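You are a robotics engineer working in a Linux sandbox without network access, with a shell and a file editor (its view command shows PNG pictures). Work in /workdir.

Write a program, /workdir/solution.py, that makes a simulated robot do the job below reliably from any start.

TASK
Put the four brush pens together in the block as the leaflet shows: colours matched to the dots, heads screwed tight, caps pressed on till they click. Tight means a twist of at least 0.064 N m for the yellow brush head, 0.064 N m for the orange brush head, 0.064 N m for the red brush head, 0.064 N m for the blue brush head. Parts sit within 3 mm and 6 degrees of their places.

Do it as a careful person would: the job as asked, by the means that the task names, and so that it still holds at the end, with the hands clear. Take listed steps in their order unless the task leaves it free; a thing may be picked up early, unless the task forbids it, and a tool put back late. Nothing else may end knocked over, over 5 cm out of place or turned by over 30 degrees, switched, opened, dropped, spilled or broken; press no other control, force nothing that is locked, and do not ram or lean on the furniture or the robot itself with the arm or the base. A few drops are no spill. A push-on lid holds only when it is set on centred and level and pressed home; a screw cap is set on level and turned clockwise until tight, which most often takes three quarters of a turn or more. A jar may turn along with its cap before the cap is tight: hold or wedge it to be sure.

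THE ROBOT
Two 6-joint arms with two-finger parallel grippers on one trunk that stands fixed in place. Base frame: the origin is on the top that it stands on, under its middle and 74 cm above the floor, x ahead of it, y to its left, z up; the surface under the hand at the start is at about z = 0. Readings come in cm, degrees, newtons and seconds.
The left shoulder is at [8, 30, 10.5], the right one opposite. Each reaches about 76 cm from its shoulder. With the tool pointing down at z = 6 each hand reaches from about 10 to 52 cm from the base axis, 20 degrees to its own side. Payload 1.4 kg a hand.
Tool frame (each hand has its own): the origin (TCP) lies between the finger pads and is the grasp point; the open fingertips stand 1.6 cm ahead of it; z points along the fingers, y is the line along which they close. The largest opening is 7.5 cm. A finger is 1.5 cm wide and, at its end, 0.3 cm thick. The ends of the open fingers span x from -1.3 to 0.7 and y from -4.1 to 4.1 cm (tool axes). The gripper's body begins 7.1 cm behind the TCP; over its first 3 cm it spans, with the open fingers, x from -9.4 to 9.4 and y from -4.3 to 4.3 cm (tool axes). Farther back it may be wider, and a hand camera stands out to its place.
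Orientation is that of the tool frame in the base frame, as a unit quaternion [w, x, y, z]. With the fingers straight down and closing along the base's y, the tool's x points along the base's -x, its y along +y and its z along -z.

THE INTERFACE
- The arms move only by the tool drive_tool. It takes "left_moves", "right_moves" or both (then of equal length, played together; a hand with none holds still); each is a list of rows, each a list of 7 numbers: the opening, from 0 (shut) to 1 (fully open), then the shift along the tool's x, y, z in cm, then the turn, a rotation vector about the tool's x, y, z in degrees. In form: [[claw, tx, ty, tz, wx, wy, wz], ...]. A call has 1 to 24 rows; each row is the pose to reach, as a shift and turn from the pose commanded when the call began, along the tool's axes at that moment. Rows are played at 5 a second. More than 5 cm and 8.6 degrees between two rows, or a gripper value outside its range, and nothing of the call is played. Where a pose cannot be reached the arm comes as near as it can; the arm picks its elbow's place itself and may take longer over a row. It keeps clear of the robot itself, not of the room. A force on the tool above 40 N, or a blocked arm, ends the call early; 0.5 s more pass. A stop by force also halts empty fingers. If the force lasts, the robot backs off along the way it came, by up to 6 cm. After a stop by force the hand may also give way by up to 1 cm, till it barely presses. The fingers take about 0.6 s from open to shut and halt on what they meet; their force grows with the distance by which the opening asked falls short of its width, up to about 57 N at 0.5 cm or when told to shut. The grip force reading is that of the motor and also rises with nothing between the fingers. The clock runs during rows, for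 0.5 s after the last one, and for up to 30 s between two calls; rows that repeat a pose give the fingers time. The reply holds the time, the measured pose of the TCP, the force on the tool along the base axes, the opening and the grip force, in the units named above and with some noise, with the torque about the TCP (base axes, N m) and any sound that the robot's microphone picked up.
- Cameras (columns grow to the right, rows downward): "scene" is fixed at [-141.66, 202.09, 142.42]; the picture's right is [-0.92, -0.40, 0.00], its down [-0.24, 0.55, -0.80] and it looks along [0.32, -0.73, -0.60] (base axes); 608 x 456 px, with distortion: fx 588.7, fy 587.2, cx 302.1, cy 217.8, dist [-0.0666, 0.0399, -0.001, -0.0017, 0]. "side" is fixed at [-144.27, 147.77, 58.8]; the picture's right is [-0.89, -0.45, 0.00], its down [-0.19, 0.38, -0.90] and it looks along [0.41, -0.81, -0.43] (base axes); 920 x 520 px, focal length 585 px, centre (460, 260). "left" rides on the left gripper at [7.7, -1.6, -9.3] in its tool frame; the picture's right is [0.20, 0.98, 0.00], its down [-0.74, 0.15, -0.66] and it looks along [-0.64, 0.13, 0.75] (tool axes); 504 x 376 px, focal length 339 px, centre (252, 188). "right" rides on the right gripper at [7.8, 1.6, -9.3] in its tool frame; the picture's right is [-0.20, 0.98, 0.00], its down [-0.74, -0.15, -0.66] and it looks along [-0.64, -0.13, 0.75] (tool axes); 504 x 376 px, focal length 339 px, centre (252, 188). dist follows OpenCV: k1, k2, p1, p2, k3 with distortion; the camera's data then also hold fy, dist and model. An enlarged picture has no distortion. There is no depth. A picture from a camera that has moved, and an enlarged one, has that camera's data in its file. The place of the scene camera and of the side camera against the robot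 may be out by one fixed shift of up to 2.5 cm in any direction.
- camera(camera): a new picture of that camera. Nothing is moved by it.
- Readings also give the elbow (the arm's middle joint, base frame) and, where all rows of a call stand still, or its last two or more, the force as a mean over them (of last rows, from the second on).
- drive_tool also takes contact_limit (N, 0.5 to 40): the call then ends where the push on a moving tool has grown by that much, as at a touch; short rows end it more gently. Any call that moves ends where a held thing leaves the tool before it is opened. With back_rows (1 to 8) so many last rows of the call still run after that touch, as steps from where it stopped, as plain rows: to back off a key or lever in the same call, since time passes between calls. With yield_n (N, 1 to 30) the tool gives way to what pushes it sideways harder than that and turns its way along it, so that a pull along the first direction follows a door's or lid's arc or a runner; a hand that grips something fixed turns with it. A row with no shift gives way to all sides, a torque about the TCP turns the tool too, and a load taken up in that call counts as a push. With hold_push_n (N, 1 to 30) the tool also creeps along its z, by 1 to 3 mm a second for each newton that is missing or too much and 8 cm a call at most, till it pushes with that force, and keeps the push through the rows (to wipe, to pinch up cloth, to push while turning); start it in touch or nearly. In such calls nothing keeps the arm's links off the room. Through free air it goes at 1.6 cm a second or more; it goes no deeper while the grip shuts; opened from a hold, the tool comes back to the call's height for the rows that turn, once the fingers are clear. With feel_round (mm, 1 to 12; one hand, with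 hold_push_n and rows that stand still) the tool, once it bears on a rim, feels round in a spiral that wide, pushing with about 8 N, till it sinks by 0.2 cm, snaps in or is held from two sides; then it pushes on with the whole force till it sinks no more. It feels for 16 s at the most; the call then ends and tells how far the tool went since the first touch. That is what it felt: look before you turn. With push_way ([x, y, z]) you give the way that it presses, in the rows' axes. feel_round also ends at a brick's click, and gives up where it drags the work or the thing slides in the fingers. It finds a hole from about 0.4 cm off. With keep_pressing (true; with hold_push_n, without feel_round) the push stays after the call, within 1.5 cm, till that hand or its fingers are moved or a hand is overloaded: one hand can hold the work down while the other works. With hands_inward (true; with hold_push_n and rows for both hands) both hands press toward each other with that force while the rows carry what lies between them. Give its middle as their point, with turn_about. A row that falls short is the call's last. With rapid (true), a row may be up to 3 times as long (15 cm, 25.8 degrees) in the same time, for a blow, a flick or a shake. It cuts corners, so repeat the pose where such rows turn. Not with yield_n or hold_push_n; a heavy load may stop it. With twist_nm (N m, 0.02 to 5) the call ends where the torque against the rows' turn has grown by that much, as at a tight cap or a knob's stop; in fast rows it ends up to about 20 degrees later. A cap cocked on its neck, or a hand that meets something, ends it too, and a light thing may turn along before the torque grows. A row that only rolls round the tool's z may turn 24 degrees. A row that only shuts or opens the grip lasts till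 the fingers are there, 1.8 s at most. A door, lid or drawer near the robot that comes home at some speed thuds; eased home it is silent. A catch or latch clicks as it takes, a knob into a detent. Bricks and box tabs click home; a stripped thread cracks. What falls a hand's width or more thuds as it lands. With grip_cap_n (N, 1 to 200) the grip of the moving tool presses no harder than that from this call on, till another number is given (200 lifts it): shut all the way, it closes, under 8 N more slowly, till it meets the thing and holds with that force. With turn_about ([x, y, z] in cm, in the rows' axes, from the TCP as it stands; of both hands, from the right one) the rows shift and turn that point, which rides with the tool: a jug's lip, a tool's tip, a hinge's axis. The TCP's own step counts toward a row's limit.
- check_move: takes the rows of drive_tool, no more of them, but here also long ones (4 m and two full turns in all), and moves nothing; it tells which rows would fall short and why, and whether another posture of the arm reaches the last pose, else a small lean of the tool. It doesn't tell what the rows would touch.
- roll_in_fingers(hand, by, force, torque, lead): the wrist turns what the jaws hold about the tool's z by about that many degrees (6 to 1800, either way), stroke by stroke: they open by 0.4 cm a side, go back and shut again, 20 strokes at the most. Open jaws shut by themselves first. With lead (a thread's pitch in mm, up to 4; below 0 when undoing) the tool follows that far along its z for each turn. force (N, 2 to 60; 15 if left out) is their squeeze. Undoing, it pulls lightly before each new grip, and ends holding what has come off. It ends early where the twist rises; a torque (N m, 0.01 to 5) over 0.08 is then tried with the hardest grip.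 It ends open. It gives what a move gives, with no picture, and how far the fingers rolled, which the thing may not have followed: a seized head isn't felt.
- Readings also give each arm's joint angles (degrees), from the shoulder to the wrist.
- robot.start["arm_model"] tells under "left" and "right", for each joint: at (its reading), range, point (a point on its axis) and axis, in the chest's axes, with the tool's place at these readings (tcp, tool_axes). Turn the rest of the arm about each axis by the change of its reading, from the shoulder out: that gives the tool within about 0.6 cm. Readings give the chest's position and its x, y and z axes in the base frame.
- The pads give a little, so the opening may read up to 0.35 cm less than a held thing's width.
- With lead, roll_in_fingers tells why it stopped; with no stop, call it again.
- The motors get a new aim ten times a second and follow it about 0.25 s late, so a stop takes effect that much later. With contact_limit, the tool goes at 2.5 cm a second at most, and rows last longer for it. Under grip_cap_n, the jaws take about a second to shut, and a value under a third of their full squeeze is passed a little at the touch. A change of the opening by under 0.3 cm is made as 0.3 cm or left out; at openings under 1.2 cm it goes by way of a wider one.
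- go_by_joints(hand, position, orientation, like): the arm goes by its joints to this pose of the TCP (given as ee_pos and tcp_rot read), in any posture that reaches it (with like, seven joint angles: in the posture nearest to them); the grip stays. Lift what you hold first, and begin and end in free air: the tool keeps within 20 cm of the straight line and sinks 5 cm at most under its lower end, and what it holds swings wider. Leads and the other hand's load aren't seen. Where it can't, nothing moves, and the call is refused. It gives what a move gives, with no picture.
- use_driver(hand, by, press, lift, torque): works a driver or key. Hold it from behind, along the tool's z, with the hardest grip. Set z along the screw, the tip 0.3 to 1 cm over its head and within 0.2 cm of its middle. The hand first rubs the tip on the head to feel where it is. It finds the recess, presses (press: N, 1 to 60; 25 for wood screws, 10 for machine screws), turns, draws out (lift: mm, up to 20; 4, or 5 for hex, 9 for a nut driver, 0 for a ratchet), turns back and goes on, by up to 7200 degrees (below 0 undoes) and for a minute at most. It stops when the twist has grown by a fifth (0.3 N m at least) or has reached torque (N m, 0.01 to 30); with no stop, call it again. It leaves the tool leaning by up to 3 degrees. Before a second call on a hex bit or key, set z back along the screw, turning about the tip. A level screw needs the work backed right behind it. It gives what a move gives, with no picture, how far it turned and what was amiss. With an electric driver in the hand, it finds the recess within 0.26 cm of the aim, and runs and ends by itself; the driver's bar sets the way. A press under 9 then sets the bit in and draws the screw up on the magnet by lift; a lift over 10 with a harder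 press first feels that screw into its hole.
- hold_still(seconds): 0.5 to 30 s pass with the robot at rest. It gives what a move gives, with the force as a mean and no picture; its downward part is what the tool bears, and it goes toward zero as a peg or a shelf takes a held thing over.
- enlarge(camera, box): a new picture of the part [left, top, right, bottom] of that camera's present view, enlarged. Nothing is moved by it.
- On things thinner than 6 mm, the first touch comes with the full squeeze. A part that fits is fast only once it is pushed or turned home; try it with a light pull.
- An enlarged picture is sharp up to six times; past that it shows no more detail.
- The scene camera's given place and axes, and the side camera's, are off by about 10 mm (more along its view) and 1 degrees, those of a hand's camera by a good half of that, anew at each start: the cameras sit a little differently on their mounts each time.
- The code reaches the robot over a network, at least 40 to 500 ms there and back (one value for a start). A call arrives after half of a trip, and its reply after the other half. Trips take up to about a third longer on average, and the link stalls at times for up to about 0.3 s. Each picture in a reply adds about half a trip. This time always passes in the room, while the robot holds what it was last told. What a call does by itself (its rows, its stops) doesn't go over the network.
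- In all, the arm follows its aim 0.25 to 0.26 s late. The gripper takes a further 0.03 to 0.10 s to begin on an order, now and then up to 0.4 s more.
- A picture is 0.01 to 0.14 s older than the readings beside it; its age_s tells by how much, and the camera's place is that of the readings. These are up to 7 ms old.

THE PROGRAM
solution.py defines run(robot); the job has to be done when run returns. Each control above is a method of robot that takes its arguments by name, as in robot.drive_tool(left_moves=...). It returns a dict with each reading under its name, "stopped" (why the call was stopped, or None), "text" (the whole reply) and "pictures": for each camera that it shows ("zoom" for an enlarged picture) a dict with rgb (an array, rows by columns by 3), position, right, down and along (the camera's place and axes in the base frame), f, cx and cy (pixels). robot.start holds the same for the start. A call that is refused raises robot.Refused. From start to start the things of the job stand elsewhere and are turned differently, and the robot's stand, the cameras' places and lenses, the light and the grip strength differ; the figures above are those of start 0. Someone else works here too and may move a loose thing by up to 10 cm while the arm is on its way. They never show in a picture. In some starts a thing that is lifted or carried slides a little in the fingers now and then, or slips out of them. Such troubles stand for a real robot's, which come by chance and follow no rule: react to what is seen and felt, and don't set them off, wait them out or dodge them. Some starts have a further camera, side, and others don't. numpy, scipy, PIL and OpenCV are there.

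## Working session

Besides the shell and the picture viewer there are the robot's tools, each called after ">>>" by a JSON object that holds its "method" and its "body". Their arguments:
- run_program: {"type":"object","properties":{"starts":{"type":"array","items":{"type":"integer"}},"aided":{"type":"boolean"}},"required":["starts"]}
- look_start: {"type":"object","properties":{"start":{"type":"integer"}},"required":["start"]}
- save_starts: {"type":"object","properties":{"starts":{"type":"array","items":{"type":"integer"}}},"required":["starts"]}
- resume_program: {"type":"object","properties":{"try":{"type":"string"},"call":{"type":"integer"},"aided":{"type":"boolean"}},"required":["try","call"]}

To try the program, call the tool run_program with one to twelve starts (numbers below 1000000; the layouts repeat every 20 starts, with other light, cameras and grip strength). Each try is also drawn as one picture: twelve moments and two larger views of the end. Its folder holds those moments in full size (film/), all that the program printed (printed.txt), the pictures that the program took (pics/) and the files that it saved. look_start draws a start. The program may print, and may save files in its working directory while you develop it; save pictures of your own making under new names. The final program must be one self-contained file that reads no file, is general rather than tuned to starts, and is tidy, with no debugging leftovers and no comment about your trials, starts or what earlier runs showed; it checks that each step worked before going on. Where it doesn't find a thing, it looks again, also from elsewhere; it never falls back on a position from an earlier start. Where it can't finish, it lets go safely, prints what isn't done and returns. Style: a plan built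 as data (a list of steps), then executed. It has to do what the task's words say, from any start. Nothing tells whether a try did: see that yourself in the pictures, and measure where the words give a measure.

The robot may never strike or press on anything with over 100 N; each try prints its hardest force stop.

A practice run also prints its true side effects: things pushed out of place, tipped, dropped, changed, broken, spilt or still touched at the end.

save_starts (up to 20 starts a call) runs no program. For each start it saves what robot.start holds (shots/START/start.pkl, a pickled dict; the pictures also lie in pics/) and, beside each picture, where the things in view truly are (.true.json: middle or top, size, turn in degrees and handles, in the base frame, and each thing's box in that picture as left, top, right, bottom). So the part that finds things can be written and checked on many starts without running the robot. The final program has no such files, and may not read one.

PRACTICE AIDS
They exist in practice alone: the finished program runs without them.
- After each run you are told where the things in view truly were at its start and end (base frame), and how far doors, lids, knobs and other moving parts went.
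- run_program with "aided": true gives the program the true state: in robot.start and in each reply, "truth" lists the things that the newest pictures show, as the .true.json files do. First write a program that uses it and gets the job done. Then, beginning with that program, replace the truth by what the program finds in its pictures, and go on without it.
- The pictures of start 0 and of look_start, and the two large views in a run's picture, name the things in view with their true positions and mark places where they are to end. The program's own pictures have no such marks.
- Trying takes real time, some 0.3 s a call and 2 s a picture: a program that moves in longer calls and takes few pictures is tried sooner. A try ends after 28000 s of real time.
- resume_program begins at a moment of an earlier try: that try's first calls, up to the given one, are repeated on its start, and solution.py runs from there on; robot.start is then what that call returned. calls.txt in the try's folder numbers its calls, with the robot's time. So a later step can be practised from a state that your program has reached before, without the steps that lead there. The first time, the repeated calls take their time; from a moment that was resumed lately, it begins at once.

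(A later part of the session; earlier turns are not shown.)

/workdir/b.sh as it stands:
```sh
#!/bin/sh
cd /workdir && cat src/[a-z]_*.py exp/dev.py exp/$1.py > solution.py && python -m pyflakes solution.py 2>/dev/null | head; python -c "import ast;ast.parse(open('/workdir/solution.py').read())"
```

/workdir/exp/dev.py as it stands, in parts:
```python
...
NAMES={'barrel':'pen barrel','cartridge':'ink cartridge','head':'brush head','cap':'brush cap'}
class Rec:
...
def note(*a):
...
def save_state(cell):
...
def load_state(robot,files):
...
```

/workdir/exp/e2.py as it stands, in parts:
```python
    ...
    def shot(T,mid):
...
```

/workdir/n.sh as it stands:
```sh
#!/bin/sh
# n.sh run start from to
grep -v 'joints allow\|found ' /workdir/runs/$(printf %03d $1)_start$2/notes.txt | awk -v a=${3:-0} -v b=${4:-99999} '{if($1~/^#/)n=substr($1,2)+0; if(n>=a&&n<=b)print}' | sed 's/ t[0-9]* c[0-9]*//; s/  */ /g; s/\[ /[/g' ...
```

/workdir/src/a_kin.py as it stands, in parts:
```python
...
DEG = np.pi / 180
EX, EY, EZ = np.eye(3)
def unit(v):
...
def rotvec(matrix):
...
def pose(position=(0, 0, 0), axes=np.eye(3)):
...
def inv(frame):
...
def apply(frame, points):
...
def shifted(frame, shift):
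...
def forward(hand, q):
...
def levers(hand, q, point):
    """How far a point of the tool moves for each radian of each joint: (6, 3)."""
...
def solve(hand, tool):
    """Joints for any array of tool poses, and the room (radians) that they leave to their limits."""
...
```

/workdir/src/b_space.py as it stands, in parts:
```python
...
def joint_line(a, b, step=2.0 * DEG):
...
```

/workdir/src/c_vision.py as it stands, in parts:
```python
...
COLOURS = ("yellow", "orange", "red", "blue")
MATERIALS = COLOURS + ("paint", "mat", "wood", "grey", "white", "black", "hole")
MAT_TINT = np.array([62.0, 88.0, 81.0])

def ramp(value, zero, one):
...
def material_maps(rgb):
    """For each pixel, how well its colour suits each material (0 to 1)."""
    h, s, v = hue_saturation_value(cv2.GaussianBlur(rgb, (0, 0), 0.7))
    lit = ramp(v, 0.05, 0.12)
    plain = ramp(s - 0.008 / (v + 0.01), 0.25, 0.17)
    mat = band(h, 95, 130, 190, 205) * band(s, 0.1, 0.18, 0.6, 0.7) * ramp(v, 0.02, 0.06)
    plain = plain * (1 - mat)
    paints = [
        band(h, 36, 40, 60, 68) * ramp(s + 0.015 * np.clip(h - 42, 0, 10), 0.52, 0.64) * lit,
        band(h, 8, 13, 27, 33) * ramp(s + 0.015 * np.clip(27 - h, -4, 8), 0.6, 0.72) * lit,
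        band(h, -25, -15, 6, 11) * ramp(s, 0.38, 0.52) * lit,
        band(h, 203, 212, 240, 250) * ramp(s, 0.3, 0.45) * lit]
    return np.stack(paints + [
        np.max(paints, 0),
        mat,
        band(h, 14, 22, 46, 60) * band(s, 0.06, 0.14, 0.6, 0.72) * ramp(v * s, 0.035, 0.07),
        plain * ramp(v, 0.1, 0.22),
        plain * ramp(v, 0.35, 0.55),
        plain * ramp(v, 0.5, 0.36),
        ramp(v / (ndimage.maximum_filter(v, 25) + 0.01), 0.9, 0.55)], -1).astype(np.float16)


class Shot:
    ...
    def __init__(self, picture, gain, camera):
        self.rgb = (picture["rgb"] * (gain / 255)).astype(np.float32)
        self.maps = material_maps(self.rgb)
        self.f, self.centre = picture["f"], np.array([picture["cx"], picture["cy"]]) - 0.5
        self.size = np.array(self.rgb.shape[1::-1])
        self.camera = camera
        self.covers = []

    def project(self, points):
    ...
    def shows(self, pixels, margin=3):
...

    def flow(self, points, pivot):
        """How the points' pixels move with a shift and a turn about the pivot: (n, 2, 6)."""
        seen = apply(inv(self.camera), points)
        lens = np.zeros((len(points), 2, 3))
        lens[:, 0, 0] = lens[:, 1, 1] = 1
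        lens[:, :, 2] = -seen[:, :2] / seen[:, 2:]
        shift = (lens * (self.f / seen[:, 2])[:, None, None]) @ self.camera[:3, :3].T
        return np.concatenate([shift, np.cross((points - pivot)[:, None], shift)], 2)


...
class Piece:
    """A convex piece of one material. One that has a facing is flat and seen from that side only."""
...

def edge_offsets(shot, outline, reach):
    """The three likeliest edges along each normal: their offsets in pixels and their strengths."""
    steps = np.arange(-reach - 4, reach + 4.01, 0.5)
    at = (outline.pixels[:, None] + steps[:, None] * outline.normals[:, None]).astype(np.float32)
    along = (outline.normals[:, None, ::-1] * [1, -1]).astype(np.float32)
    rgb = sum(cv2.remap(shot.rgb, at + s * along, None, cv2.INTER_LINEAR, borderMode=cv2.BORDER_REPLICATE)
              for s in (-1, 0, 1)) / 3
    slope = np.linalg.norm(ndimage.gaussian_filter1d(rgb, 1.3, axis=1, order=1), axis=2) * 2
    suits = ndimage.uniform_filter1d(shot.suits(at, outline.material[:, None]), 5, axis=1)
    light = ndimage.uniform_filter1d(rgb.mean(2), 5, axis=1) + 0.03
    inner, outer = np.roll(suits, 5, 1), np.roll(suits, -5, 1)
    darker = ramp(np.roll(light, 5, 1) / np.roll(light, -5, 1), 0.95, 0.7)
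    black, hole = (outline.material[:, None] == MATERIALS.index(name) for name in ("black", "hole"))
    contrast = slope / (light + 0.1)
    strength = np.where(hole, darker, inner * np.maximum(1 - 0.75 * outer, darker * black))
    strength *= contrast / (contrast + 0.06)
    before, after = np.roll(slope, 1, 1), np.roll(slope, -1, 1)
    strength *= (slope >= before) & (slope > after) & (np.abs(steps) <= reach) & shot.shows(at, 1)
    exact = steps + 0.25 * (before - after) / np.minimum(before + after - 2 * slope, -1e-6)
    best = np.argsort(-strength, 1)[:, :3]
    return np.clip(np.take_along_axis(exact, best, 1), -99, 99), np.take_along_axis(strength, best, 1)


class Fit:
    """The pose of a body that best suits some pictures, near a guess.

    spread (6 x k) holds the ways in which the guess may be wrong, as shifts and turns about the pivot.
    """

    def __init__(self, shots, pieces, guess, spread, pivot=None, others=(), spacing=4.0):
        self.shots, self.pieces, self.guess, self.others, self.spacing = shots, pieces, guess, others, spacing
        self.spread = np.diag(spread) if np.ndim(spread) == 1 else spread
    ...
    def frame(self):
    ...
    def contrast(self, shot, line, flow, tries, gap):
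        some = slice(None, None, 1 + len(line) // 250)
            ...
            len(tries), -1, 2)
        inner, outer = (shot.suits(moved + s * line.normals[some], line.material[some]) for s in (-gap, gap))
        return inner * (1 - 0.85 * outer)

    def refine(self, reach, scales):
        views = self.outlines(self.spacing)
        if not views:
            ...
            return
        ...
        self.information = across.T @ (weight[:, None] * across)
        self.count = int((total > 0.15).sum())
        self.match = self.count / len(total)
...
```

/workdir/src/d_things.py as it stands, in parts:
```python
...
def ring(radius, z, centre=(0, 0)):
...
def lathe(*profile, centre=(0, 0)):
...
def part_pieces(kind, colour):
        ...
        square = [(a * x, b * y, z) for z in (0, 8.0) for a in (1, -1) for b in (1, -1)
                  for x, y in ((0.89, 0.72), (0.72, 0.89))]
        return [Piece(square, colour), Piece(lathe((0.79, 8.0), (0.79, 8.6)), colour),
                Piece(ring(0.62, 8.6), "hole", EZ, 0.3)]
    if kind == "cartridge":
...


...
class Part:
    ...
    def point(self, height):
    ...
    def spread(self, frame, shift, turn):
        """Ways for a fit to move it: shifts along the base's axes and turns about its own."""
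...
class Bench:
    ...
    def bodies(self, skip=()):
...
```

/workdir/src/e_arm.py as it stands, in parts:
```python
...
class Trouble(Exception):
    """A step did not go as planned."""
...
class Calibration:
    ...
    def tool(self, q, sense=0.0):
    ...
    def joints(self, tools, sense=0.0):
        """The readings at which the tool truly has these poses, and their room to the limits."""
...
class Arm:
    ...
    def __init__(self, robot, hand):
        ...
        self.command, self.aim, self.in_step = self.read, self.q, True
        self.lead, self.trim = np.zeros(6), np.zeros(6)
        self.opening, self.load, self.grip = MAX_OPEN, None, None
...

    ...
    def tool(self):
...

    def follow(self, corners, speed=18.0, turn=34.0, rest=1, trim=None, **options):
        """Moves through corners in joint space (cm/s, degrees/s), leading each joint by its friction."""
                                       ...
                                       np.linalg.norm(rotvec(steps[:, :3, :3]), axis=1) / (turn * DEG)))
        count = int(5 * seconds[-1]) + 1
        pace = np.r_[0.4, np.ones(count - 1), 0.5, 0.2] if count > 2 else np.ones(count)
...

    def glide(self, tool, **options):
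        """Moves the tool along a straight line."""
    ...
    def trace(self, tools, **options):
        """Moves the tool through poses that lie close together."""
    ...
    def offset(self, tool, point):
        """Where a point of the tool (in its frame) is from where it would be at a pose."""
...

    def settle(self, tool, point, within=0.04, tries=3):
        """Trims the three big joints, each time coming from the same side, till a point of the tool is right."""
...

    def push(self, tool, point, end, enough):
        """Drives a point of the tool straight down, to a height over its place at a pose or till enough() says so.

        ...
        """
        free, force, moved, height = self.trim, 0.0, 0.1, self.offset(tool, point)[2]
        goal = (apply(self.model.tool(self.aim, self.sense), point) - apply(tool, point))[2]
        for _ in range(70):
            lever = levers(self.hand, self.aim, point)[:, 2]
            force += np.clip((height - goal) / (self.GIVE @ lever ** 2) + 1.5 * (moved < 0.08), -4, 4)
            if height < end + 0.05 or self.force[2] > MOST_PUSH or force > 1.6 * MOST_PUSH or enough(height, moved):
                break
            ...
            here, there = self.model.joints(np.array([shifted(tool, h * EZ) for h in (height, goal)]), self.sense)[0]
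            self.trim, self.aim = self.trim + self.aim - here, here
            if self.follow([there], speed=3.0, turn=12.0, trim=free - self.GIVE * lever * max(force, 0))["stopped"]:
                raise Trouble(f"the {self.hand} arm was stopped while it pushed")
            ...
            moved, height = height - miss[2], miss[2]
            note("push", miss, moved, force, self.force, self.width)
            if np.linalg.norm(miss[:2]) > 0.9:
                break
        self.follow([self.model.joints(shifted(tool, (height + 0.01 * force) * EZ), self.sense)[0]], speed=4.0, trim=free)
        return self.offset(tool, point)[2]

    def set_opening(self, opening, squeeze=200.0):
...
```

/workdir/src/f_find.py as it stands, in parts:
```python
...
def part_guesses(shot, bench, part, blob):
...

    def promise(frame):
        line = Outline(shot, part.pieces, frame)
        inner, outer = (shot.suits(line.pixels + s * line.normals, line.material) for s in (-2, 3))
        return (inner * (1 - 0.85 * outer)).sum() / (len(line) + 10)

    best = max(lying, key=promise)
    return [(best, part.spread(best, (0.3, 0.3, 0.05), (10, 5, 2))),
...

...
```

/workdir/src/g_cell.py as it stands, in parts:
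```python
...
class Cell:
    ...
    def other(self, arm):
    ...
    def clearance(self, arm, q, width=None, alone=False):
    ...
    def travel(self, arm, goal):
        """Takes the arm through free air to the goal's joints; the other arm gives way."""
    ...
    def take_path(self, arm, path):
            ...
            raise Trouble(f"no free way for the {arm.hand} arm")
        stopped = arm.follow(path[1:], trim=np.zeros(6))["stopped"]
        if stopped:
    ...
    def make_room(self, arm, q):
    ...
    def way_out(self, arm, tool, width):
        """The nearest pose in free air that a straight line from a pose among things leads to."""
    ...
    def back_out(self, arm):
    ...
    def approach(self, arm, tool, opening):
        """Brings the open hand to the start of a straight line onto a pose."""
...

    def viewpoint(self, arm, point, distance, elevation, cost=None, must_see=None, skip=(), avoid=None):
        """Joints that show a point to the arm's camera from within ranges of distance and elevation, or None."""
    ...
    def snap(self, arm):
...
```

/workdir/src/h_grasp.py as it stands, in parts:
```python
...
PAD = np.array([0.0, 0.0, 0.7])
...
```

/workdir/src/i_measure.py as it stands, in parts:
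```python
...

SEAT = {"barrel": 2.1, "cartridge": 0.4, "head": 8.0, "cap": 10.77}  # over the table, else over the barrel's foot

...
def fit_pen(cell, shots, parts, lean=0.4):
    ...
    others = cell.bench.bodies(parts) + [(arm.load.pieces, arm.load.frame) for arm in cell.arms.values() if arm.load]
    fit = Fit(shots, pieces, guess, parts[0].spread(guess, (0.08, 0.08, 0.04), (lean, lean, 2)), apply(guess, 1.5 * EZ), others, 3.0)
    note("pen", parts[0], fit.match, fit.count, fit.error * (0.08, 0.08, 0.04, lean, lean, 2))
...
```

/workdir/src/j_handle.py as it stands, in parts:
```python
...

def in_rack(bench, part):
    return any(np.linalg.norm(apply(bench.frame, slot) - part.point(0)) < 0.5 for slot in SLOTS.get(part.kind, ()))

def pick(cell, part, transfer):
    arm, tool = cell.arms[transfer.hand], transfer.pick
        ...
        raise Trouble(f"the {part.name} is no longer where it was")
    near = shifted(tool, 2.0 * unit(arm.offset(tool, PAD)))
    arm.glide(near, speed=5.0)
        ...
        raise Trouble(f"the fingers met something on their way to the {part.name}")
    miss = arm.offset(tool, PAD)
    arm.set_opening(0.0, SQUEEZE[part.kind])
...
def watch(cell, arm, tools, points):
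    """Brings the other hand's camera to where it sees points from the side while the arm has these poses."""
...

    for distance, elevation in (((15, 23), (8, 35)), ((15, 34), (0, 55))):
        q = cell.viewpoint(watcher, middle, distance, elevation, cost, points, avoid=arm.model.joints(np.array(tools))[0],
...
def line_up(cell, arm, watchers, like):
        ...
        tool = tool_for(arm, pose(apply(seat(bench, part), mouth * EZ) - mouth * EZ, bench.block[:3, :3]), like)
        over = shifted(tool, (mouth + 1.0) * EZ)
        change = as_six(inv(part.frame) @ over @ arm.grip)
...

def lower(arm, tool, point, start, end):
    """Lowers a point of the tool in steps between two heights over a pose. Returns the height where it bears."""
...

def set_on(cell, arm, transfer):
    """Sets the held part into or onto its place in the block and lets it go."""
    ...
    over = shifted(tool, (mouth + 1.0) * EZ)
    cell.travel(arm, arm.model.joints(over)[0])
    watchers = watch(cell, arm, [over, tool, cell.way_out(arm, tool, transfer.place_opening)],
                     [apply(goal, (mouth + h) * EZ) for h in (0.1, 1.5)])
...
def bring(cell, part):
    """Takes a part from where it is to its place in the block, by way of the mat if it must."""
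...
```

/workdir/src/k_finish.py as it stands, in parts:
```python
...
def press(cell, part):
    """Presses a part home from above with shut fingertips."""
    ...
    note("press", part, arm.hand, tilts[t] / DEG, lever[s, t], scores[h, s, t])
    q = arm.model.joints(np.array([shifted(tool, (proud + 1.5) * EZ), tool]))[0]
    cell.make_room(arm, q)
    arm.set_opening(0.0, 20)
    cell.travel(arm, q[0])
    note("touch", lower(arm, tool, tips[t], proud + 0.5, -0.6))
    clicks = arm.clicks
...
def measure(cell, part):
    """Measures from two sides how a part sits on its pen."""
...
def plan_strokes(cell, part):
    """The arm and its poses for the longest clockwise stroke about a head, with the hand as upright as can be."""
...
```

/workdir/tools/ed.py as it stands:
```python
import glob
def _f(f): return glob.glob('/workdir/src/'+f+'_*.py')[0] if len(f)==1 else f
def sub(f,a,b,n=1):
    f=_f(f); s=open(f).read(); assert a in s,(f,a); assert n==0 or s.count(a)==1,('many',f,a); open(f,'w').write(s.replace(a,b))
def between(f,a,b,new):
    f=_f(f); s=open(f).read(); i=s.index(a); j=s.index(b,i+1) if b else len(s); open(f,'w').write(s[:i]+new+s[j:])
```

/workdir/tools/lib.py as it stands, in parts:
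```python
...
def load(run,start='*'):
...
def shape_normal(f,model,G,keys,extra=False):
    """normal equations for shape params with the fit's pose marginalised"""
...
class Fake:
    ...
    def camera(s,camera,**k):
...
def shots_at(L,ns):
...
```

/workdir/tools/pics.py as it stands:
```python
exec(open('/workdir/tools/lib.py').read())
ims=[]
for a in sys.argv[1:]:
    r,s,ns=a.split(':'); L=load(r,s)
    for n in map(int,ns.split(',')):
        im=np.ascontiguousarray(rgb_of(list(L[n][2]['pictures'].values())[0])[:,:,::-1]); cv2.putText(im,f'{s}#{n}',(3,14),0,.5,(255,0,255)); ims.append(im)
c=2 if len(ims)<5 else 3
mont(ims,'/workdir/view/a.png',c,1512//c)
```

View /workdir/view/a.png

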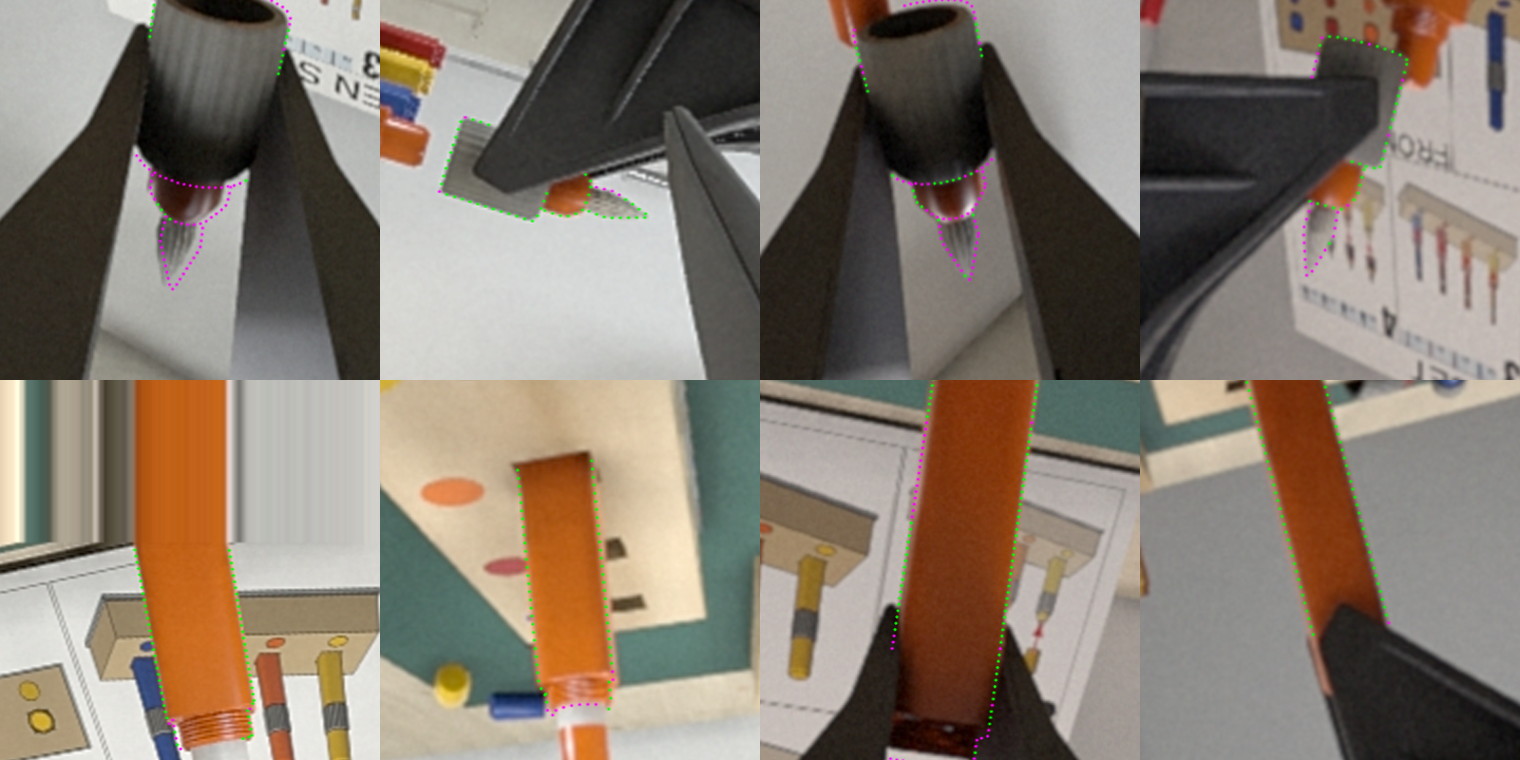

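```bash
cd /workdir && python - <<'E'
exec(open('tools/ed.py').read())
sub('c','''MAT_TINT =''','''NEUTRAL = np.isin(MATERIALS, ("grey", "white"))
MAT_TINT =''')
sub('c','''        plain * ramp(v, 0.1, 0.22),
        plain * ramp(v, 0.35, 0.55),''','''        plain * ramp(v, -0.1, 0.2),
        plain * ramp(v, 0.1, 0.45),''')
sub('c','''        self.maps = material_maps(self.rgb)
''','''        self.maps = material_maps(self.rgb)
        self.light = np.log(cv2.GaussianBlur(self.rgb.mean(2), (0, 0), 1.0) + 0.08)
''')
sub('c','''    def flow(self''','''    def bounds(self, pixels, normals, material):
        """How much it looks as if a material ended between the pixels less and plus the normals."""
        inside, outside = (np.clip((pixels + s * normals + 0.5).astype(int), 0, self.size - 1) for s in (-1, 1))
        inner, outer = (self.maps[at[..., 1], at[..., 0], material].astype(np.float32) for at in (inside, outside))
        apart = 1 - 0.85 * outer
        if NEUTRAL[material].any():
            step = self.light[inside[..., 1], inside[..., 0]] - self.light[outside[..., 1], outside[..., 0]]
            apart = np.maximum(apart, 0.8 * NEUTRAL[material] * ramp(np.abs(step), 0.05, 0.4))
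        return inner * apart

    def flow(self''')
between('c','        inner, outer = (shot.suits(moved','    def refine','''        return shot.bounds(moved, gap * line.normals[some], line.material[some])

''')
between('c','def edge_offsets','class Fit','''def edge_offsets(shot, outline, reach):
    """The three likeliest edges along each normal: their offsets in pixels and their strengths.

    Any edge has a strength of up to PLAIN_EDGE, one where the right material ends of up to 1.
    """
    steps = np.arange(-reach - 5, reach + 5.01, 0.5)
    at = (outline.pixels[:, None] + steps[:, None] * outline.normals[:, None]).astype(np.float32)
    along = (outline.normals[:, None, ::-1] * [1, -1]).astype(np.float32)
    rgb = sum(cv2.remap(shot.rgb, at + s * along, None, cv2.INTER_LINEAR, borderMode=cv2.BORDER_REPLICATE)
              for s in (-1.2, 0, 1.2)) / 3
    slope = np.linalg.norm(ndimage.gaussian_filter1d(rgb, 1.3, axis=1, order=1), axis=2) * 2
    suits = ndimage.uniform_filter1d(shot.suits(at, outline.material[:, None]), 7, axis=1)
    light = ndimage.uniform_filter1d(rgb.mean(2), 5, axis=1) + 0.03
    inner, outer = np.roll(suits, 6, 1), np.roll(suits, -5, 1)
    step = np.log(np.roll(light, -5, 1) / np.roll(light, 5, 1))
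    black, hole = (outline.material[:, None] == MATERIALS.index(name) for name in ("black", "hole"))
    stands_out = ramp(np.where(NEUTRAL[outline.material, None], 0.7 * np.abs(step), step * (black | hole)), 0.05, 0.36)
    contrast = slope / (light + 0.1)
    strength = np.maximum(np.where(hole, stands_out, inner * np.maximum(1 - 0.75 * outer, stands_out)), PLAIN_EDGE)
    strength *= contrast / (contrast + 0.06)
    before, after = np.roll(slope, 1, 1), np.roll(slope, -1, 1)
    strength *= (slope >= before) & (slope > after) & (np.abs(steps) <= reach) & shot.shows(at, 1)
    exact = steps + 0.25 * (before - after) / np.minimum(before + after - 2 * slope, -1e-6)
    best = np.argsort(-strength, 1)[:, :3]
    return np.clip(np.take_along_axis(exact, best, 1), -99, 99), np.take_along_axis(strength, best, 1)


''')
sub('c','MAT_TINT =','PLAIN_EDGE = 0.15\nMAT_TINT =')
sub('c','self.count = int((total > 0.15).sum())','self.count = int((total > PLAIN_EDGE).sum())')
between('f','        inner, outer = (shot.suits(line.pixels','    best = max(lying','''        return shot.bounds(line.pixels + line.normals / 2, 2.5 * line.normals, line.material).sum() / (len(line) + 10)

''')
E
cat > /tmp/t.py <<'E'
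exec(open('/workdir/tools/lib.py').read())
def model(G):
    h,c=G['h'],G['c']
    sq=[(a*x,b*y,z) for z in (0,G['s']) for a in (1,-1) for b in (1,-1) for x,y in ((h,h-c),(h-.293*c,h-.293*c),(h-c,h))]
    return [Piece(sq,G['col']),Piece(lathe((G['n'],G['s']),(G['n'],G['L'])),G['col'])]
data=[]
for s in (1,6,14):
    L=load(12,s)
    ns=[n for n in range(20,len(L)) if L[n][0]=='camera']
    for n in ns:
        c,(sh,)=shots_at(L,[n])
        for col in COLOURS:
            p=c.bench.parts['barrel',col]
            if p.frame is not None and np.linalg.norm(p.middle-sh.camera[:3,3])<24 and sh.shows(sh.project(p.point(7))):
                F=p.frame if p.held else pose(p.frame[:3,3],c.bench.frame[:3,:3])
                if not p.held: F[2,3]=1.3 if F[2,3]<1.6 else 2.1
                data.append((sh,p,F,c.bench.bodies([p]),col))
print(len(data)); data.sort(key=lambda d:d[4])
G=dict(h=.89,c=.2,s=8.,n=.79,L=8.6); keys=list(G)
for it in range(3):
    A=0;b=0
    for sh,p,F,o,col in data:
        G['col']=col
        f=Fit([sh],model(G),F,p.spread(F,(.07,.07,.03+.1*p.held),.5),apply(F,5*EZ),o,3.)
        if f.match>.6: a_,b_=shape_normal(f,model,G,keys); A=A+a_; b=b+b_
    d=np.linalg.solve(A+np.eye(5)*100,b)
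    for k,x in zip(keys,d): G[k]+=x
    print({k:round(G[k],3) for k in keys},np.diag(np.linalg.inv(A))**.5)
E
python /tmp/t.py
```

```text
34
{'h': 0.864, 'c': 0.215, 's': 7.989, 'n': 0.767, 'L': 8.579} [0.   0.02 0.01 0.   0.01]
{'h': 0.85, 'c': 0.198, 's': 7.975, 'n': 0.759, 'L': 8.543} [0.   0.02 0.01 0.   0.01]
{'h': 0.843, 'c': 0.195, 's': 7.983, 'n': 0.756, 'L': 8.534} [0.   0.01 0.01 0.   0.01]
```

```bash
cd /workdir && python - <<'E'
exec(open('tools/ed.py').read())
sub('d','((0.89, 0.72), (0.72, 0.89))','((0.855, 0.66), (0.8, 0.8), (0.66, 0.855))')
sub('d','lathe((0.79, 8.0), (0.79, 8.6))','lathe((0.76, 8.0), (0.76, 8.57))')
sub('d','ring(0.62, 8.6)','ring(0.62, 8.57)')
sub('e','self.lead, self.trim = np.zeros(6), np.zeros(6)','self.lead, self.trim, self.sent_trim = np.zeros((3, 6))',0)
between('e','    def follow(','        count = int(5','''    def follow(self, corners, speed=18.0, turn=34.0, rest=1, care=1.0, **options):
        """Moves through corners in joint space, leading each joint by its friction.

        speed (cm/s) and turn (degrees/s) are divided by care, which may differ from corner to corner.
        """
        legs = [np.linspace(a, b, 10 + int(np.abs(b - a).max() / (0.2 * DEG)))
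                for a, b in zip([self.aim, *corners], corners)]
        path = np.vstack(legs)
        leads, self.sent_trim = np.linspace(self.sent_trim, self.trim, len(path)), self.trim
        for lead, step in zip(leads, np.diff(path, axis=0, prepend=path[:1])):
            self.lead = np.clip(self.lead + step * self.FRICTION / (0.1 * DEG), -self.FRICTION, self.FRICTION)
            lead += self.lead
        poses = np.concatenate([[self.command], forward(self.hand, path + leads)])
        steps = inv(poses[:-1]) @ poses[1:]
        seconds = np.maximum(np.linalg.norm(steps[:, :3, 3], axis=1) / speed,
                             np.linalg.norm(rotvec(steps[:, :3, :3]), axis=1) / (turn * DEG))
        seconds = np.cumsum(seconds * np.repeat(np.broadcast_to(care, len(legs)), [len(leg) for leg in legs]))
''')
between('e','    def settle(','    def push(','''    def steer(self, tool, point):
        """Trims the next moves of the three big joints by how far a point of the tool is off its place at a pose."""
        miss = self.offset(tool, point)
        note("steer", miss)
        change = np.linalg.solve(levers(self.hand, self.aim, point)[:3].T, -0.7 * miss.clip(-0.3, 0.3))
        self.trim = self.trim + np.r_[change.clip(-DEG, DEG), 0, 0, 0]

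''')
sub('e','''            self.trim, self.aim = self.trim + self.aim - here, here
            if self.follow([there], speed=3.0, turn=12.0, trim=free - self.GIVE * lever * max(force, 0))["stopped"]:''','''            self.sent_trim, self.aim = self.sent_trim + self.aim - here, here
            self.trim = free - self.GIVE * lever * max(force, 0)
            if self.follow([there], speed=3.0, turn=12.0)["stopped"]:''')
sub('e','''        self.follow([self.model.joints(shifted(tool, (height + 0.01 * force) * EZ), self.sense)[0]], speed=4.0, trim=free)''','''        self.trim = free
        self.glide(shifted(tool, (height + 0.01 * force) * EZ), speed=4.0)''')
sub('e','''        goal = (apply(self.model.tool(self.aim, self.sense), point) - apply(tool, point))[2]
        for _ in range(70):
            lever = levers(self.hand, self.aim, point)[:, 2]
            force += np.clip((height - goal) / (self.GIVE @ lever ** 2) + 1.5 * (moved < 0.08), -4, 4)
''','''        for _ in range(70):
            lever = levers(self.hand, self.aim, point)[:, 2]
''')
sub('e','free, force, moved, height = self.trim, 0.0, 0.1,','free, force, moved, height = self.trim, np.clip(self.force[2], 0, 8), 0.1,')
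sub('e','''            note("push", miss''','''            force += np.clip((height - goal) / (self.GIVE @ lever ** 2) + 1.5 * (moved < 0.08), -4, 4)
            note("push", miss''')
sub('g','''        stopped = arm.follow(path[1:], trim=np.zeros(6))["stopped"]''','''        arm.trim, corners = np.zeros(6), np.vstack([joint_line(a, b)[1:] for a, b in zip(path, path[1:])])
        gap = ndimage.minimum_filter1d(self.clearance(arm, corners), 5)
        stopped = arm.follow(corners, care=3.0 / gap.clip(0.8, 3.0))["stopped"]''')
sub('i','"cartridge": 0.4','"cartridge": 0.6')
sub('i','lean, 2)','lean, 0.3)',0)
between('j','    near = shifted(tool, 2.0','    miss = arm.offset(tool, PAD)','''    reach_for(arm, tool, part)
''')
sub('j','def pick(','''def reach_for(arm, tool, part):
    """Brings the open fingers round a part along a straight line, steering on the way."""
    away = arm.offset(tool, PAD)
    for distance in (2.6, 1.8, 1.0, 0.5, 0.0):
        if distance < np.linalg.norm(away) - 0.3:
            step = shifted(tool, distance * unit(away))
            if arm.glide(step, speed=4.0)["stopped"] or np.linalg.norm(arm.offset(step, PAD)) > 0.55 or np.linalg.norm(arm.force) > 9:
                raise Trouble(f"the fingers met something on their way to the {part.name}")
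            if distance:
                arm.steer(step, PAD)


def pick(''')
between('j','def lower(','def set_on','''def lower(arm, tool, point, mouth, end):
    """Lowers a point of the tool, steering till it is at the mouth. Returns the height over the pose where it bears."""
    free = 0.0
    for height in np.r_[np.arange(mouth + HOVER - 0.3, end + 0.1, -0.3), end]:
        step = shifted(tool, height * EZ)
        arm.glide(step, speed=1.6)
        short = arm.offset(step, point)[2]
        if short > 0.35 or (short > 0.12 and arm.force[2] > free + 5):
            break
        if height > mouth + 0.1:
            arm.steer(step, point)
            free = arm.force[2]
        else:
            note("lower", height, arm.offset(step, point), arm.force, free)
    return arm.offset(tool, point)[2]


''')
sub('j','mouth + 1.0','mouth + HOVER',0)
sub('j','''    cell.travel(arm, arm.model.joints(over)[0])
''','''    cell.arrive(arm, over)
''')
sub('g','''    def viewpoint(''','''    def arrive(self, arm, tool):
        """Takes the hand through free air and then along a straight line to a pose."""
        q = arm.model.joints(np.array([self.way_out(arm, tool, arm.width), tool]))[0]
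        self.make_room(arm, q)
        self.travel(arm, q[0])
        arm.glide(tool, speed=4.0)

    def viewpoint(''')
between('j','MOUTH =','def in_rack','''HOVER = 1.2
MOUTH = {"barrel": 2.8, "cartridge": 8.0, "head": 1.8, "cap": 3.05}  # over its seat, where a part's foot meets the pen
ENTRY = {"barrel": (2.0, 2.5), "cartridge": (7.3, 7.93), "head": (-0.5, 1.2), "cap": (-0.3, 1.6)}
LET_GO = {"barrel": 0.1, "cartridge": 0.8, "head": 0.0, "cap": -0.6}  # over its seat, where it may be let go


''')
sub('j','((15, 23), (8, 35))','((15, 23), (20, 42))')
sub('k','''    q = arm.model.joints(np.array([shifted(tool, (proud + 1.5) * EZ), tool]))[0]
    cell.make_room(arm, q)
    arm.set_opening(0.0, 20)
    cell.travel(arm, q[0])
    note("touch", lower(arm, tool, tips[t], proud + 0.5, -0.6))''','''    arm.set_opening(0.0, 20)
    cell.arrive(arm, shifted(tool, (proud + HOVER) * EZ))
    note("touch", lower(arm, tool, tips[t], proud, -0.6))''')
open('exp/e8.py','w').write('''def zoom(cell,arm,point,half=45):
    s=cell.snap(arm); u,v=s.project(point); u=int(np.clip(u,half,504-half)); v=int(np.clip(v,half,376-half))
    cell.robot.enlarge(camera=arm.hand,box=[u-half,v-half,u+half,v+half])
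def tr(p):
    t=Rec.me.truth.get(p.colour+' '+NAMES[p.kind]); return t and {k:v for k,v in t.items() if k not in('box','name','size')}
def run(robot):
    robot=Rec(robot); cell=load_state(robot,['012_start*/state*.pkl'])
    try:
        p=cell.bench.parts['head','orange']; bring(cell,p); save_state(cell); note(tr(p))
        arm,tools=plan_strokes(cell,p); note(arm.hand,len(tools),np.arccos(-tools[0,2,2])/DEG)
        cell.approach(arm,tools[0],3.6)
        w,=watch(cell,arm,list(tools[::6]),[p.point(0.1),p.point(1.5)])
        reach_for(arm,tools[0],p); save_state(cell); zoom(cell,w,p.point(1))
        for i in range(7):
            arm.set_opening(0,8); note('grip',arm.width,arm.offset(tools[0],PAD),arm.force,arm.torque)
            for part in np.array_split(shifted(tools[1:],-.15*EZ),3):
                arm.trace(part,rest=2); note('turn',arm.offset(part[-1],PAD),arm.force,arm.torque,rotvec(arm.tool[:3,:3]@part[-1,:3,:3].T)/DEG)
            arm.set_opening(3.6); arm.trace(tools[::-1],turn=40); zoom(cell,w,p.point(1)); note(tr(p)); save_state(cell)
    except Exception: note(traceback.format_exc()); print(traceback.format_exc()[-200:])
''')
E
./b.sh e8
```

```text
(no output)
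```

>>> {"method": "resume_program", "body": {"try": "012_start1", "call": 182, "aided": true}}

```text
start 1: the program ran to its end; ended at 486 s after 117 calls; force stops 0; side effects: none; picture: runs/013_start1/film.png
truly, at the start (base frame, cm): yellow pen barrel middle [46.1, 29.6, 5.6], turned -94.0 degrees; yellow ink cartridge middle [42.5, -25.9, 5.9], turned -94.0 degrees; orange pen barrel middle [45.4, 19.2, 5.6], turned -94.0 degrees; orange ink cartridge middle [41.8, -36.3, 5.9], turned -94.0 degrees; red pen barrel middle [46.4, 34.8, 5.6], turned -94.0 degrees; red ink cartridge middle [42.8, -20.7, 5.9], turned -94.0 degrees; blue pen barrel middle [45.7, 24.4, 5.6], turned -94.0 degrees; blue ink cartridge middle [42.1, -31.1, 5.9], turned -94.0 degrees; yellow brush head middle [39.8, 30.4, 1.9], turned 151.0 degrees; yellow brush cap middle [21.9, -28.7, 1.9], turned 156.0 degrees; orange brush head middle [25.9, 19.9, 1.9], turned 24.0 degrees; orange brush cap middle [28.4, -34.2, 1.9], turned 153.0 degrees; red brush head middle [38.8, 36.5, 1.9], turned 157.0 degrees; red brush cap middle [22.2, -0.9, 1.9], turned -9.0 degrees; blue brush head middle [29.7, 3.0, 1.9], turned 93.0 degrees; blue brush cap middle [23.4, -37.1, 1.9], turned -123.0 degrees
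truly, at the end (base frame, cm): yellow pen barrel middle [46.1, 29.6, 5.6], turned -94.0 degrees; yellow ink cartridge middle [42.5, -25.9, 5.9], turned -94.0 degrees; orange pen barrel middle [36.9, 2.5, 6.4], turned -96.0 degrees; red pen barrel middle [46.4, 34.8, 5.6], turned -94.0 degrees; red ink cartridge middle [42.8, -20.7, 5.9], turned -94.0 degrees; blue pen barrel middle [45.7, 24.4, 5.6], turned -94.0 degrees; blue ink cartridge middle [42.1, -31.1, 5.9], turned -94.0 degrees; yellow brush head middle [39.8, 30.4, 1.9], turned 151.0 degrees; yellow brush cap middle [21.9, -28.7, 1.9], turned 156.0 degrees; orange brush head middle [36.9, 2.5, 13.1], turned -62.0 degrees; orange brush cap middle [28.4, -34.2, 1.9], turned 153.0 degrees; red brush head middle [38.8, 36.5, 1.9], turned 157.0 degrees; red brush cap middle [22.2, -0.9, 1.9], turned -9.0 degrees; blue brush head middle [29.7, 3.0, 1.9], turned 93.0 degrees; blue brush cap middle [23.4, -37.1, 1.9], turned -123.0 degrees; pen block middle [36.1, -0.2, 2.9], turned -94.0 degrees
```

```bash
cd /workdir; ./n.sh 13 1
```

```text
#1 LOADED /workdir/runs/012_start1/state182.pkl
#5 inspect orange head err[-0.04 -0.04 0.12] tilt90 dir1.00 0.85 168
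#5 plan orange head [('left', 0.93)]
#8 steer [0.1 -0.1 0. ]
#9 steer [0.02 -0.06 -0.07]
#10 steer [-0.07 0.05 -0.08]
#12 grip orange head 2.09 [-0.14 -0.23 0.37] [0.07 -0.06 0.02] [-0.02 -0.02 -0.1 ]
#19 pen orange barrel 0.86 145 [0.01 -0.07 -0.08 -0.33 0.18 0.01]
#19 gauge orange head 0.54 93 [0.12 0.03 0.12 -0.03 -0.04]
#19 line up orange head err[0. -0.02 -0.04] tilt0 [-0.11 0.06 -0.14 0.16 -0.21 0.08]
#21 steer [-0.09 -0.07 -0.13]
#22 steer [-0.01 0.02 0.04]
#23 steer [0.02 0.02 -0. ]
#24 lower 2.10 [0.01 -0.08 -0.02] [-0.1 0.2 1.1] 1.20
#25 lower 1.80 [-0.04 0.03 -0.02] [0.7 0.1 1. ] 1.20
#26 lower 1.50 [0.01 0.05 -0.12] [-0.6 0.9 1.5] 1.20
#27 lower 1.20 [0.01 0.05 -0.02] [-0.5 0.4 1. ] 1.20
#28 lower 0.90 [-0.02 0.04 -0.04] [-0.3 0.2 1.3] 1.20
#29 lower 0.60 [0.07 -0.04 0.06] [0.1 1.2 1.2] 1.20
#30 lower 0.30 [0.17 -0.18 0.34] [-0.1 -0.3 2.4] 1.20
#33 pen orange barrel 0.92 155 [0.05 0.09 -0.13 1.21 1.6 -0.05]
#33 gauge orange head 0.57 86 [-0.04 0.04 0.08 -0.76 -0.76]
#33 reached orange head 0.69 [0.11 -0.25 0.78]
#36 pen orange barrel 0.90 157 [-0.05 0.01 -0.06 -0.44 0.36 0.04]
#36 gauge orange head 0.55 94 [0.01 0.03 -0.14 0.03 1.01]
#36 line up orange head err[-0.05 0.03 0.05] tilt0 [-0.14 0.11 0.19 0.11 -0.06 -0.08]
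#38 steer [0.04 -0.16 0.02]
#39 steer [-0.06 0.08 -0.17]
#40 steer [0.04 0.07 0.05]
#41 lower 2.10 [0.09 -0.09 0.07] [-0.5 0.1 1.4] 0.00
#42 lower 1.80 [0.04 -0.04 0.04] [0.3 -0.3 1.2] 0.00
#43 lower 1.50 [0.01 0.01 0.04] [0.3 -0.2 0.7] 0.00
#44 lower 1.20 [-0.01 -0.08 0.02] [0.2 0.8 1.1] 0.00
#45 lower 0.90 [-0.01 -0. -0.05] [0.2 -0.3 0.7] 0.00
#46 lower 0.60 [0.09 0.01 0.04] [-0.2 0.1 1.6] 0.00
#47 lower 0.30 [0.14 -0.02 0.26] [0. 0.3 1.2] 0.00
#50 pen orange barrel 0.93 140 [0.07 0.11 -0.03 1.02 0.95 -0.11]
#50 gauge orange head 0.56 86 [-0.03 0.04 0.1 -0.58 -1.19]
#50 reached orange head 0.58 [0.11 -0.05 0.66]
#55 pen orange barrel 0.82 115 [0.02 0.05 -0.06 0. -0.06 0.01]
#55 placed orange head err[0.01 -0.02 -0.02] tilt0 0.74 148 [0.01 0.34 1.15]
#55 STATE
#55 {'centre': [36.9, 2.6, 13.3], 'yaw': 53.0, 'tilt': 0, 'foot_top_z': [10.4, 16.2]}
#55 left 25 10.00
#59 STATE
#62 grip 2.05 [0.09 0.03 0. ] [-1.64 1.48 -0.55] [-0.04 0.03 0. ]
#63 turn [-0.01 -0.08 0.11] [-0.82 0.99 2.96] [0.06 0.01 0.03] [-0.31 -0.11 -0.03]
#64 turn [0.04 -0.1 0.09] [-2.07 1.59 0.93] [-0.03 -0.06 0.04] [-0.18 0.05 0.17]
#65 turn [0.07 -0.05 0.11] [-1.49 1.04 0.46] [0.01 -0.03 0.05] [-0.18 -0.01 0.08]
#69 {'centre': [36.9, 2.5, 13.3], 'yaw': -67.0, 'tilt': 0, 'foot_top_z': [10.4, 16.2]}
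#69 STATE
#70 grip 2.11 [0.03 0.03 0.05] [-0.81 0.64 -0.22] [-0.03 0.02 0.02]
#71 turn [0.07 -0.03 0.14] [0.97 -0.89 4.48] [0.06 0.01 0.01] [-0.44 -0.09 0.09]
#72 turn [0.02 -0.1 0.12] [-1.38 1.36 0.48] [-0.03 -0.05 0.02] [-0.29 -0.14 0.17]
#73 turn [0.02 -0.06 0.13] [-0.64 0.2 1.63] [-0.02 0.01 0.06] [-0.27 -0.11 -0.17]
#77 {'centre': [36.9, 2.5, 13.3], 'yaw': 174.0, 'tilt': 0, 'foot_top_z': [10.4, 16.2]}
#77 STATE
#78 grip 2.11 [0.09 0.05 -0.05] [-0.89 0.7 -0.45] [0.02 -0.03 -0.03]
#79 turn [0.12 -0.1 -0. ] [0.22 -0.08 2.42] [0.05 -0.03 -0.02] [-0.4 0.01 -0.15]
#80 turn [0.05 -0.15 -0.01] [-0.67 0.68 0.25] [0.03 -0.05 0. ] [-0.18 0.07 0.33]
#81 turn [0.03 -0.1 0.01] [0.41 -0.42 2.22] [0. -0.02 0.01] [-0.33 0.14 -0.1 ]
#85 {'centre': [36.9, 2.5, 13.2], 'yaw': 55.0, 'tilt': 0, 'foot_top_z': [10.3, 16.1]}
#85 STATE
#86 grip 2.05 [0.01 0. 0.07] [-0.06 -0.05 0.64] [-0.01 0. 0. ]
#87 turn [-0.03 -0.02 0.14] [-0.08 -0.02 6.37] [0.04 0.06 0.05] [-0.54 -0.08 -0.06]
#88 turn [-0.06 -0.04 0.19] [1.34 -1.42 5.74] [-0.01 -0.03 0.02] [-0.17 0.04 0.02]
#89 turn [-0.01 -0.01 0.17] [0.83 -1.16 4.31] [0.01 -0.02 0.02] [-0.18 -0.01 0.08]
#93 {'centre': [36.9, 2.5, 13.2], 'yaw': -64.0, 'tilt': 0, 'foot_top_z': [10.3, 16.1]}
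#93 STATE
#94 grip 2.09 [-0.02 -0.01 -0. ] [-1.04 0.89 0.11] [0.01 -0.04 -0.03]
#95 turn [0.02 0.02 0.11] [0.94 -1.33 6.5 ] [0.08 0.02 0. ] [-0.36 0.22 -0.15]
#96 turn [-0.05 -0. 0.08] [-0.24 -0.11 5.68] [-0.01 -0.02 0. ] [-0.14 -0.1 0.18]
#97 turn [0.03 -0.01 0.1 ] [-2.08 2.11 0.2 ] [0.04 -0.07 0.03] [-0.11 -0.09 0.08]
#101 {'centre': [36.9, 2.5, 13.2], 'yaw': 176.0, 'tilt': 0, 'foot_top_z': [10.3, 16.1]}
#101 STATE
#102 grip 2.13 [0.05 0.03 -0.01] [-0.76 0.43 -0.03] [-0.04 0.03 0.01]
#103 turn [0.01 -0.06 0.02] [1.61 -1.6 5.35] [0.02 -0.02 0.05] [-0.3 0.01 0.11]
#104 turn [0. -0.04 -0. ] [-0.24 0.07 2.5 ] [0. -0.08 0.06] [-0.13 -0.11 0.03]
#105 turn [0.03 -0.03 0.02] [0.78 -0.9 1.73] [0.03 -0.03 0.01] [-0.17 0.13 -0.09]
#109 {'centre': [36.9, 2.5, 13.1], 'yaw': 58.0, 'tilt': 0, 'foot_top_z': [10.2, 16.0]}
#109 STATE
#110 grip 2.05 [0.04 -0.02 0.01] [-0.68 0.19 0.23] [-0.03 0. -0.03]
#111 turn [-0.01 -0.07 0.1 ] [1.35 -1.04 6.79] [0.06 0. -0.01] [-0.3 0.01 0.11]
#112 turn [-0.01 -0.05 0.06] [0.87 -0.67 6.16] [-0.01 -0.03 0.04] [-0.39 -0.09 0.16]
#113 turn [-0.03 -0.05 0.09] [1.87 -1.49 4.26] [-0.03 -0.02 0. ] [-0.27 -0.1 -0.17]
#117 {'centre': [36.9, 2.5, 13.1], 'yaw': -62.0, 'tilt': 0, 'foot_top_z': [10.2, 16.0]}
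#117 STATE
```

```bash
cd /workdir && python tools/pics.py 13:1:33,50,61,69,93,117; head -5 exp/e8.py >> exp/dev.py; cat > exp/e9.py <<'E'
def run(robot):
    robot=Rec(robot); cell=load_state(robot,['013_start1/state117.pkl'])
    def stroke(arm,tools,n):
        arm.set_opening(0,n); note('grip',n,arm.width,robot.last[arm.hand+'_gripper_force'],arm.offset(tools[0],PAD),arm.force,arm.torque); T=[]
        for part in np.array_split(shifted(tools[1:],-.08*EZ),4):
            arm.trace(part,rest=2); note('turn',arm.offset(part[-1],PAD),arm.force,arm.torque,rotvec(arm.tool[:3,:3]@part[-1,:3,:3].T)/DEG); T.append(arm.torque[2])
        arm.set_opening(3.6); arm.trace(tools[::-1],turn=40); return T
    try:
        p=cell.bench.parts['head','orange']; arm,tools=plan_strokes(cell,p); w=cell.other(arm); tools=shifted(tools,-.2*EZ); arm.glide(tools[0]); y=None
        for i in range(9):
            T=stroke(arm,tools,8); zoom(cell,w,p.point(1)); note(tr(p))
            if y is not None and abs(tr(p)['yaw']-y)<10: break
            y=tr(p)['yaw']
        stroke(arm,tools[:9],15); zoom(cell,w,p.point(1)); note(tr(p))
        cell.back_out(arm); measure(cell,p); save_state(cell)
    except Exception: note(traceback.format_exc())
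    try:
        c=cell.bench.parts['cap','orange']; bring(cell,c); note(tr(c))
        for a in cell.arms.values(): zoom(cell,a,c.point(0))
        press(cell,c); measure(cell,c); note(tr(c)); save_state(cell)
        for a in cell.arms.values(): zoom(cell,a,c.point(0))
    except Exception: note(traceback.format_exc())
    try:
        if not any(a.load for a in cell.arms.values()):
            cell.approach(arm,tools[0],3.6); reach_for(arm,tools[0],p)
            for n in (20,28,40,60):
                stroke(arm,tools[:9],n); zoom(cell,arm,p.point(1)); note(tr(p))
    except Exception: note(traceback.format_exc())
E
./b.sh e9
```

```text
(no output)
```

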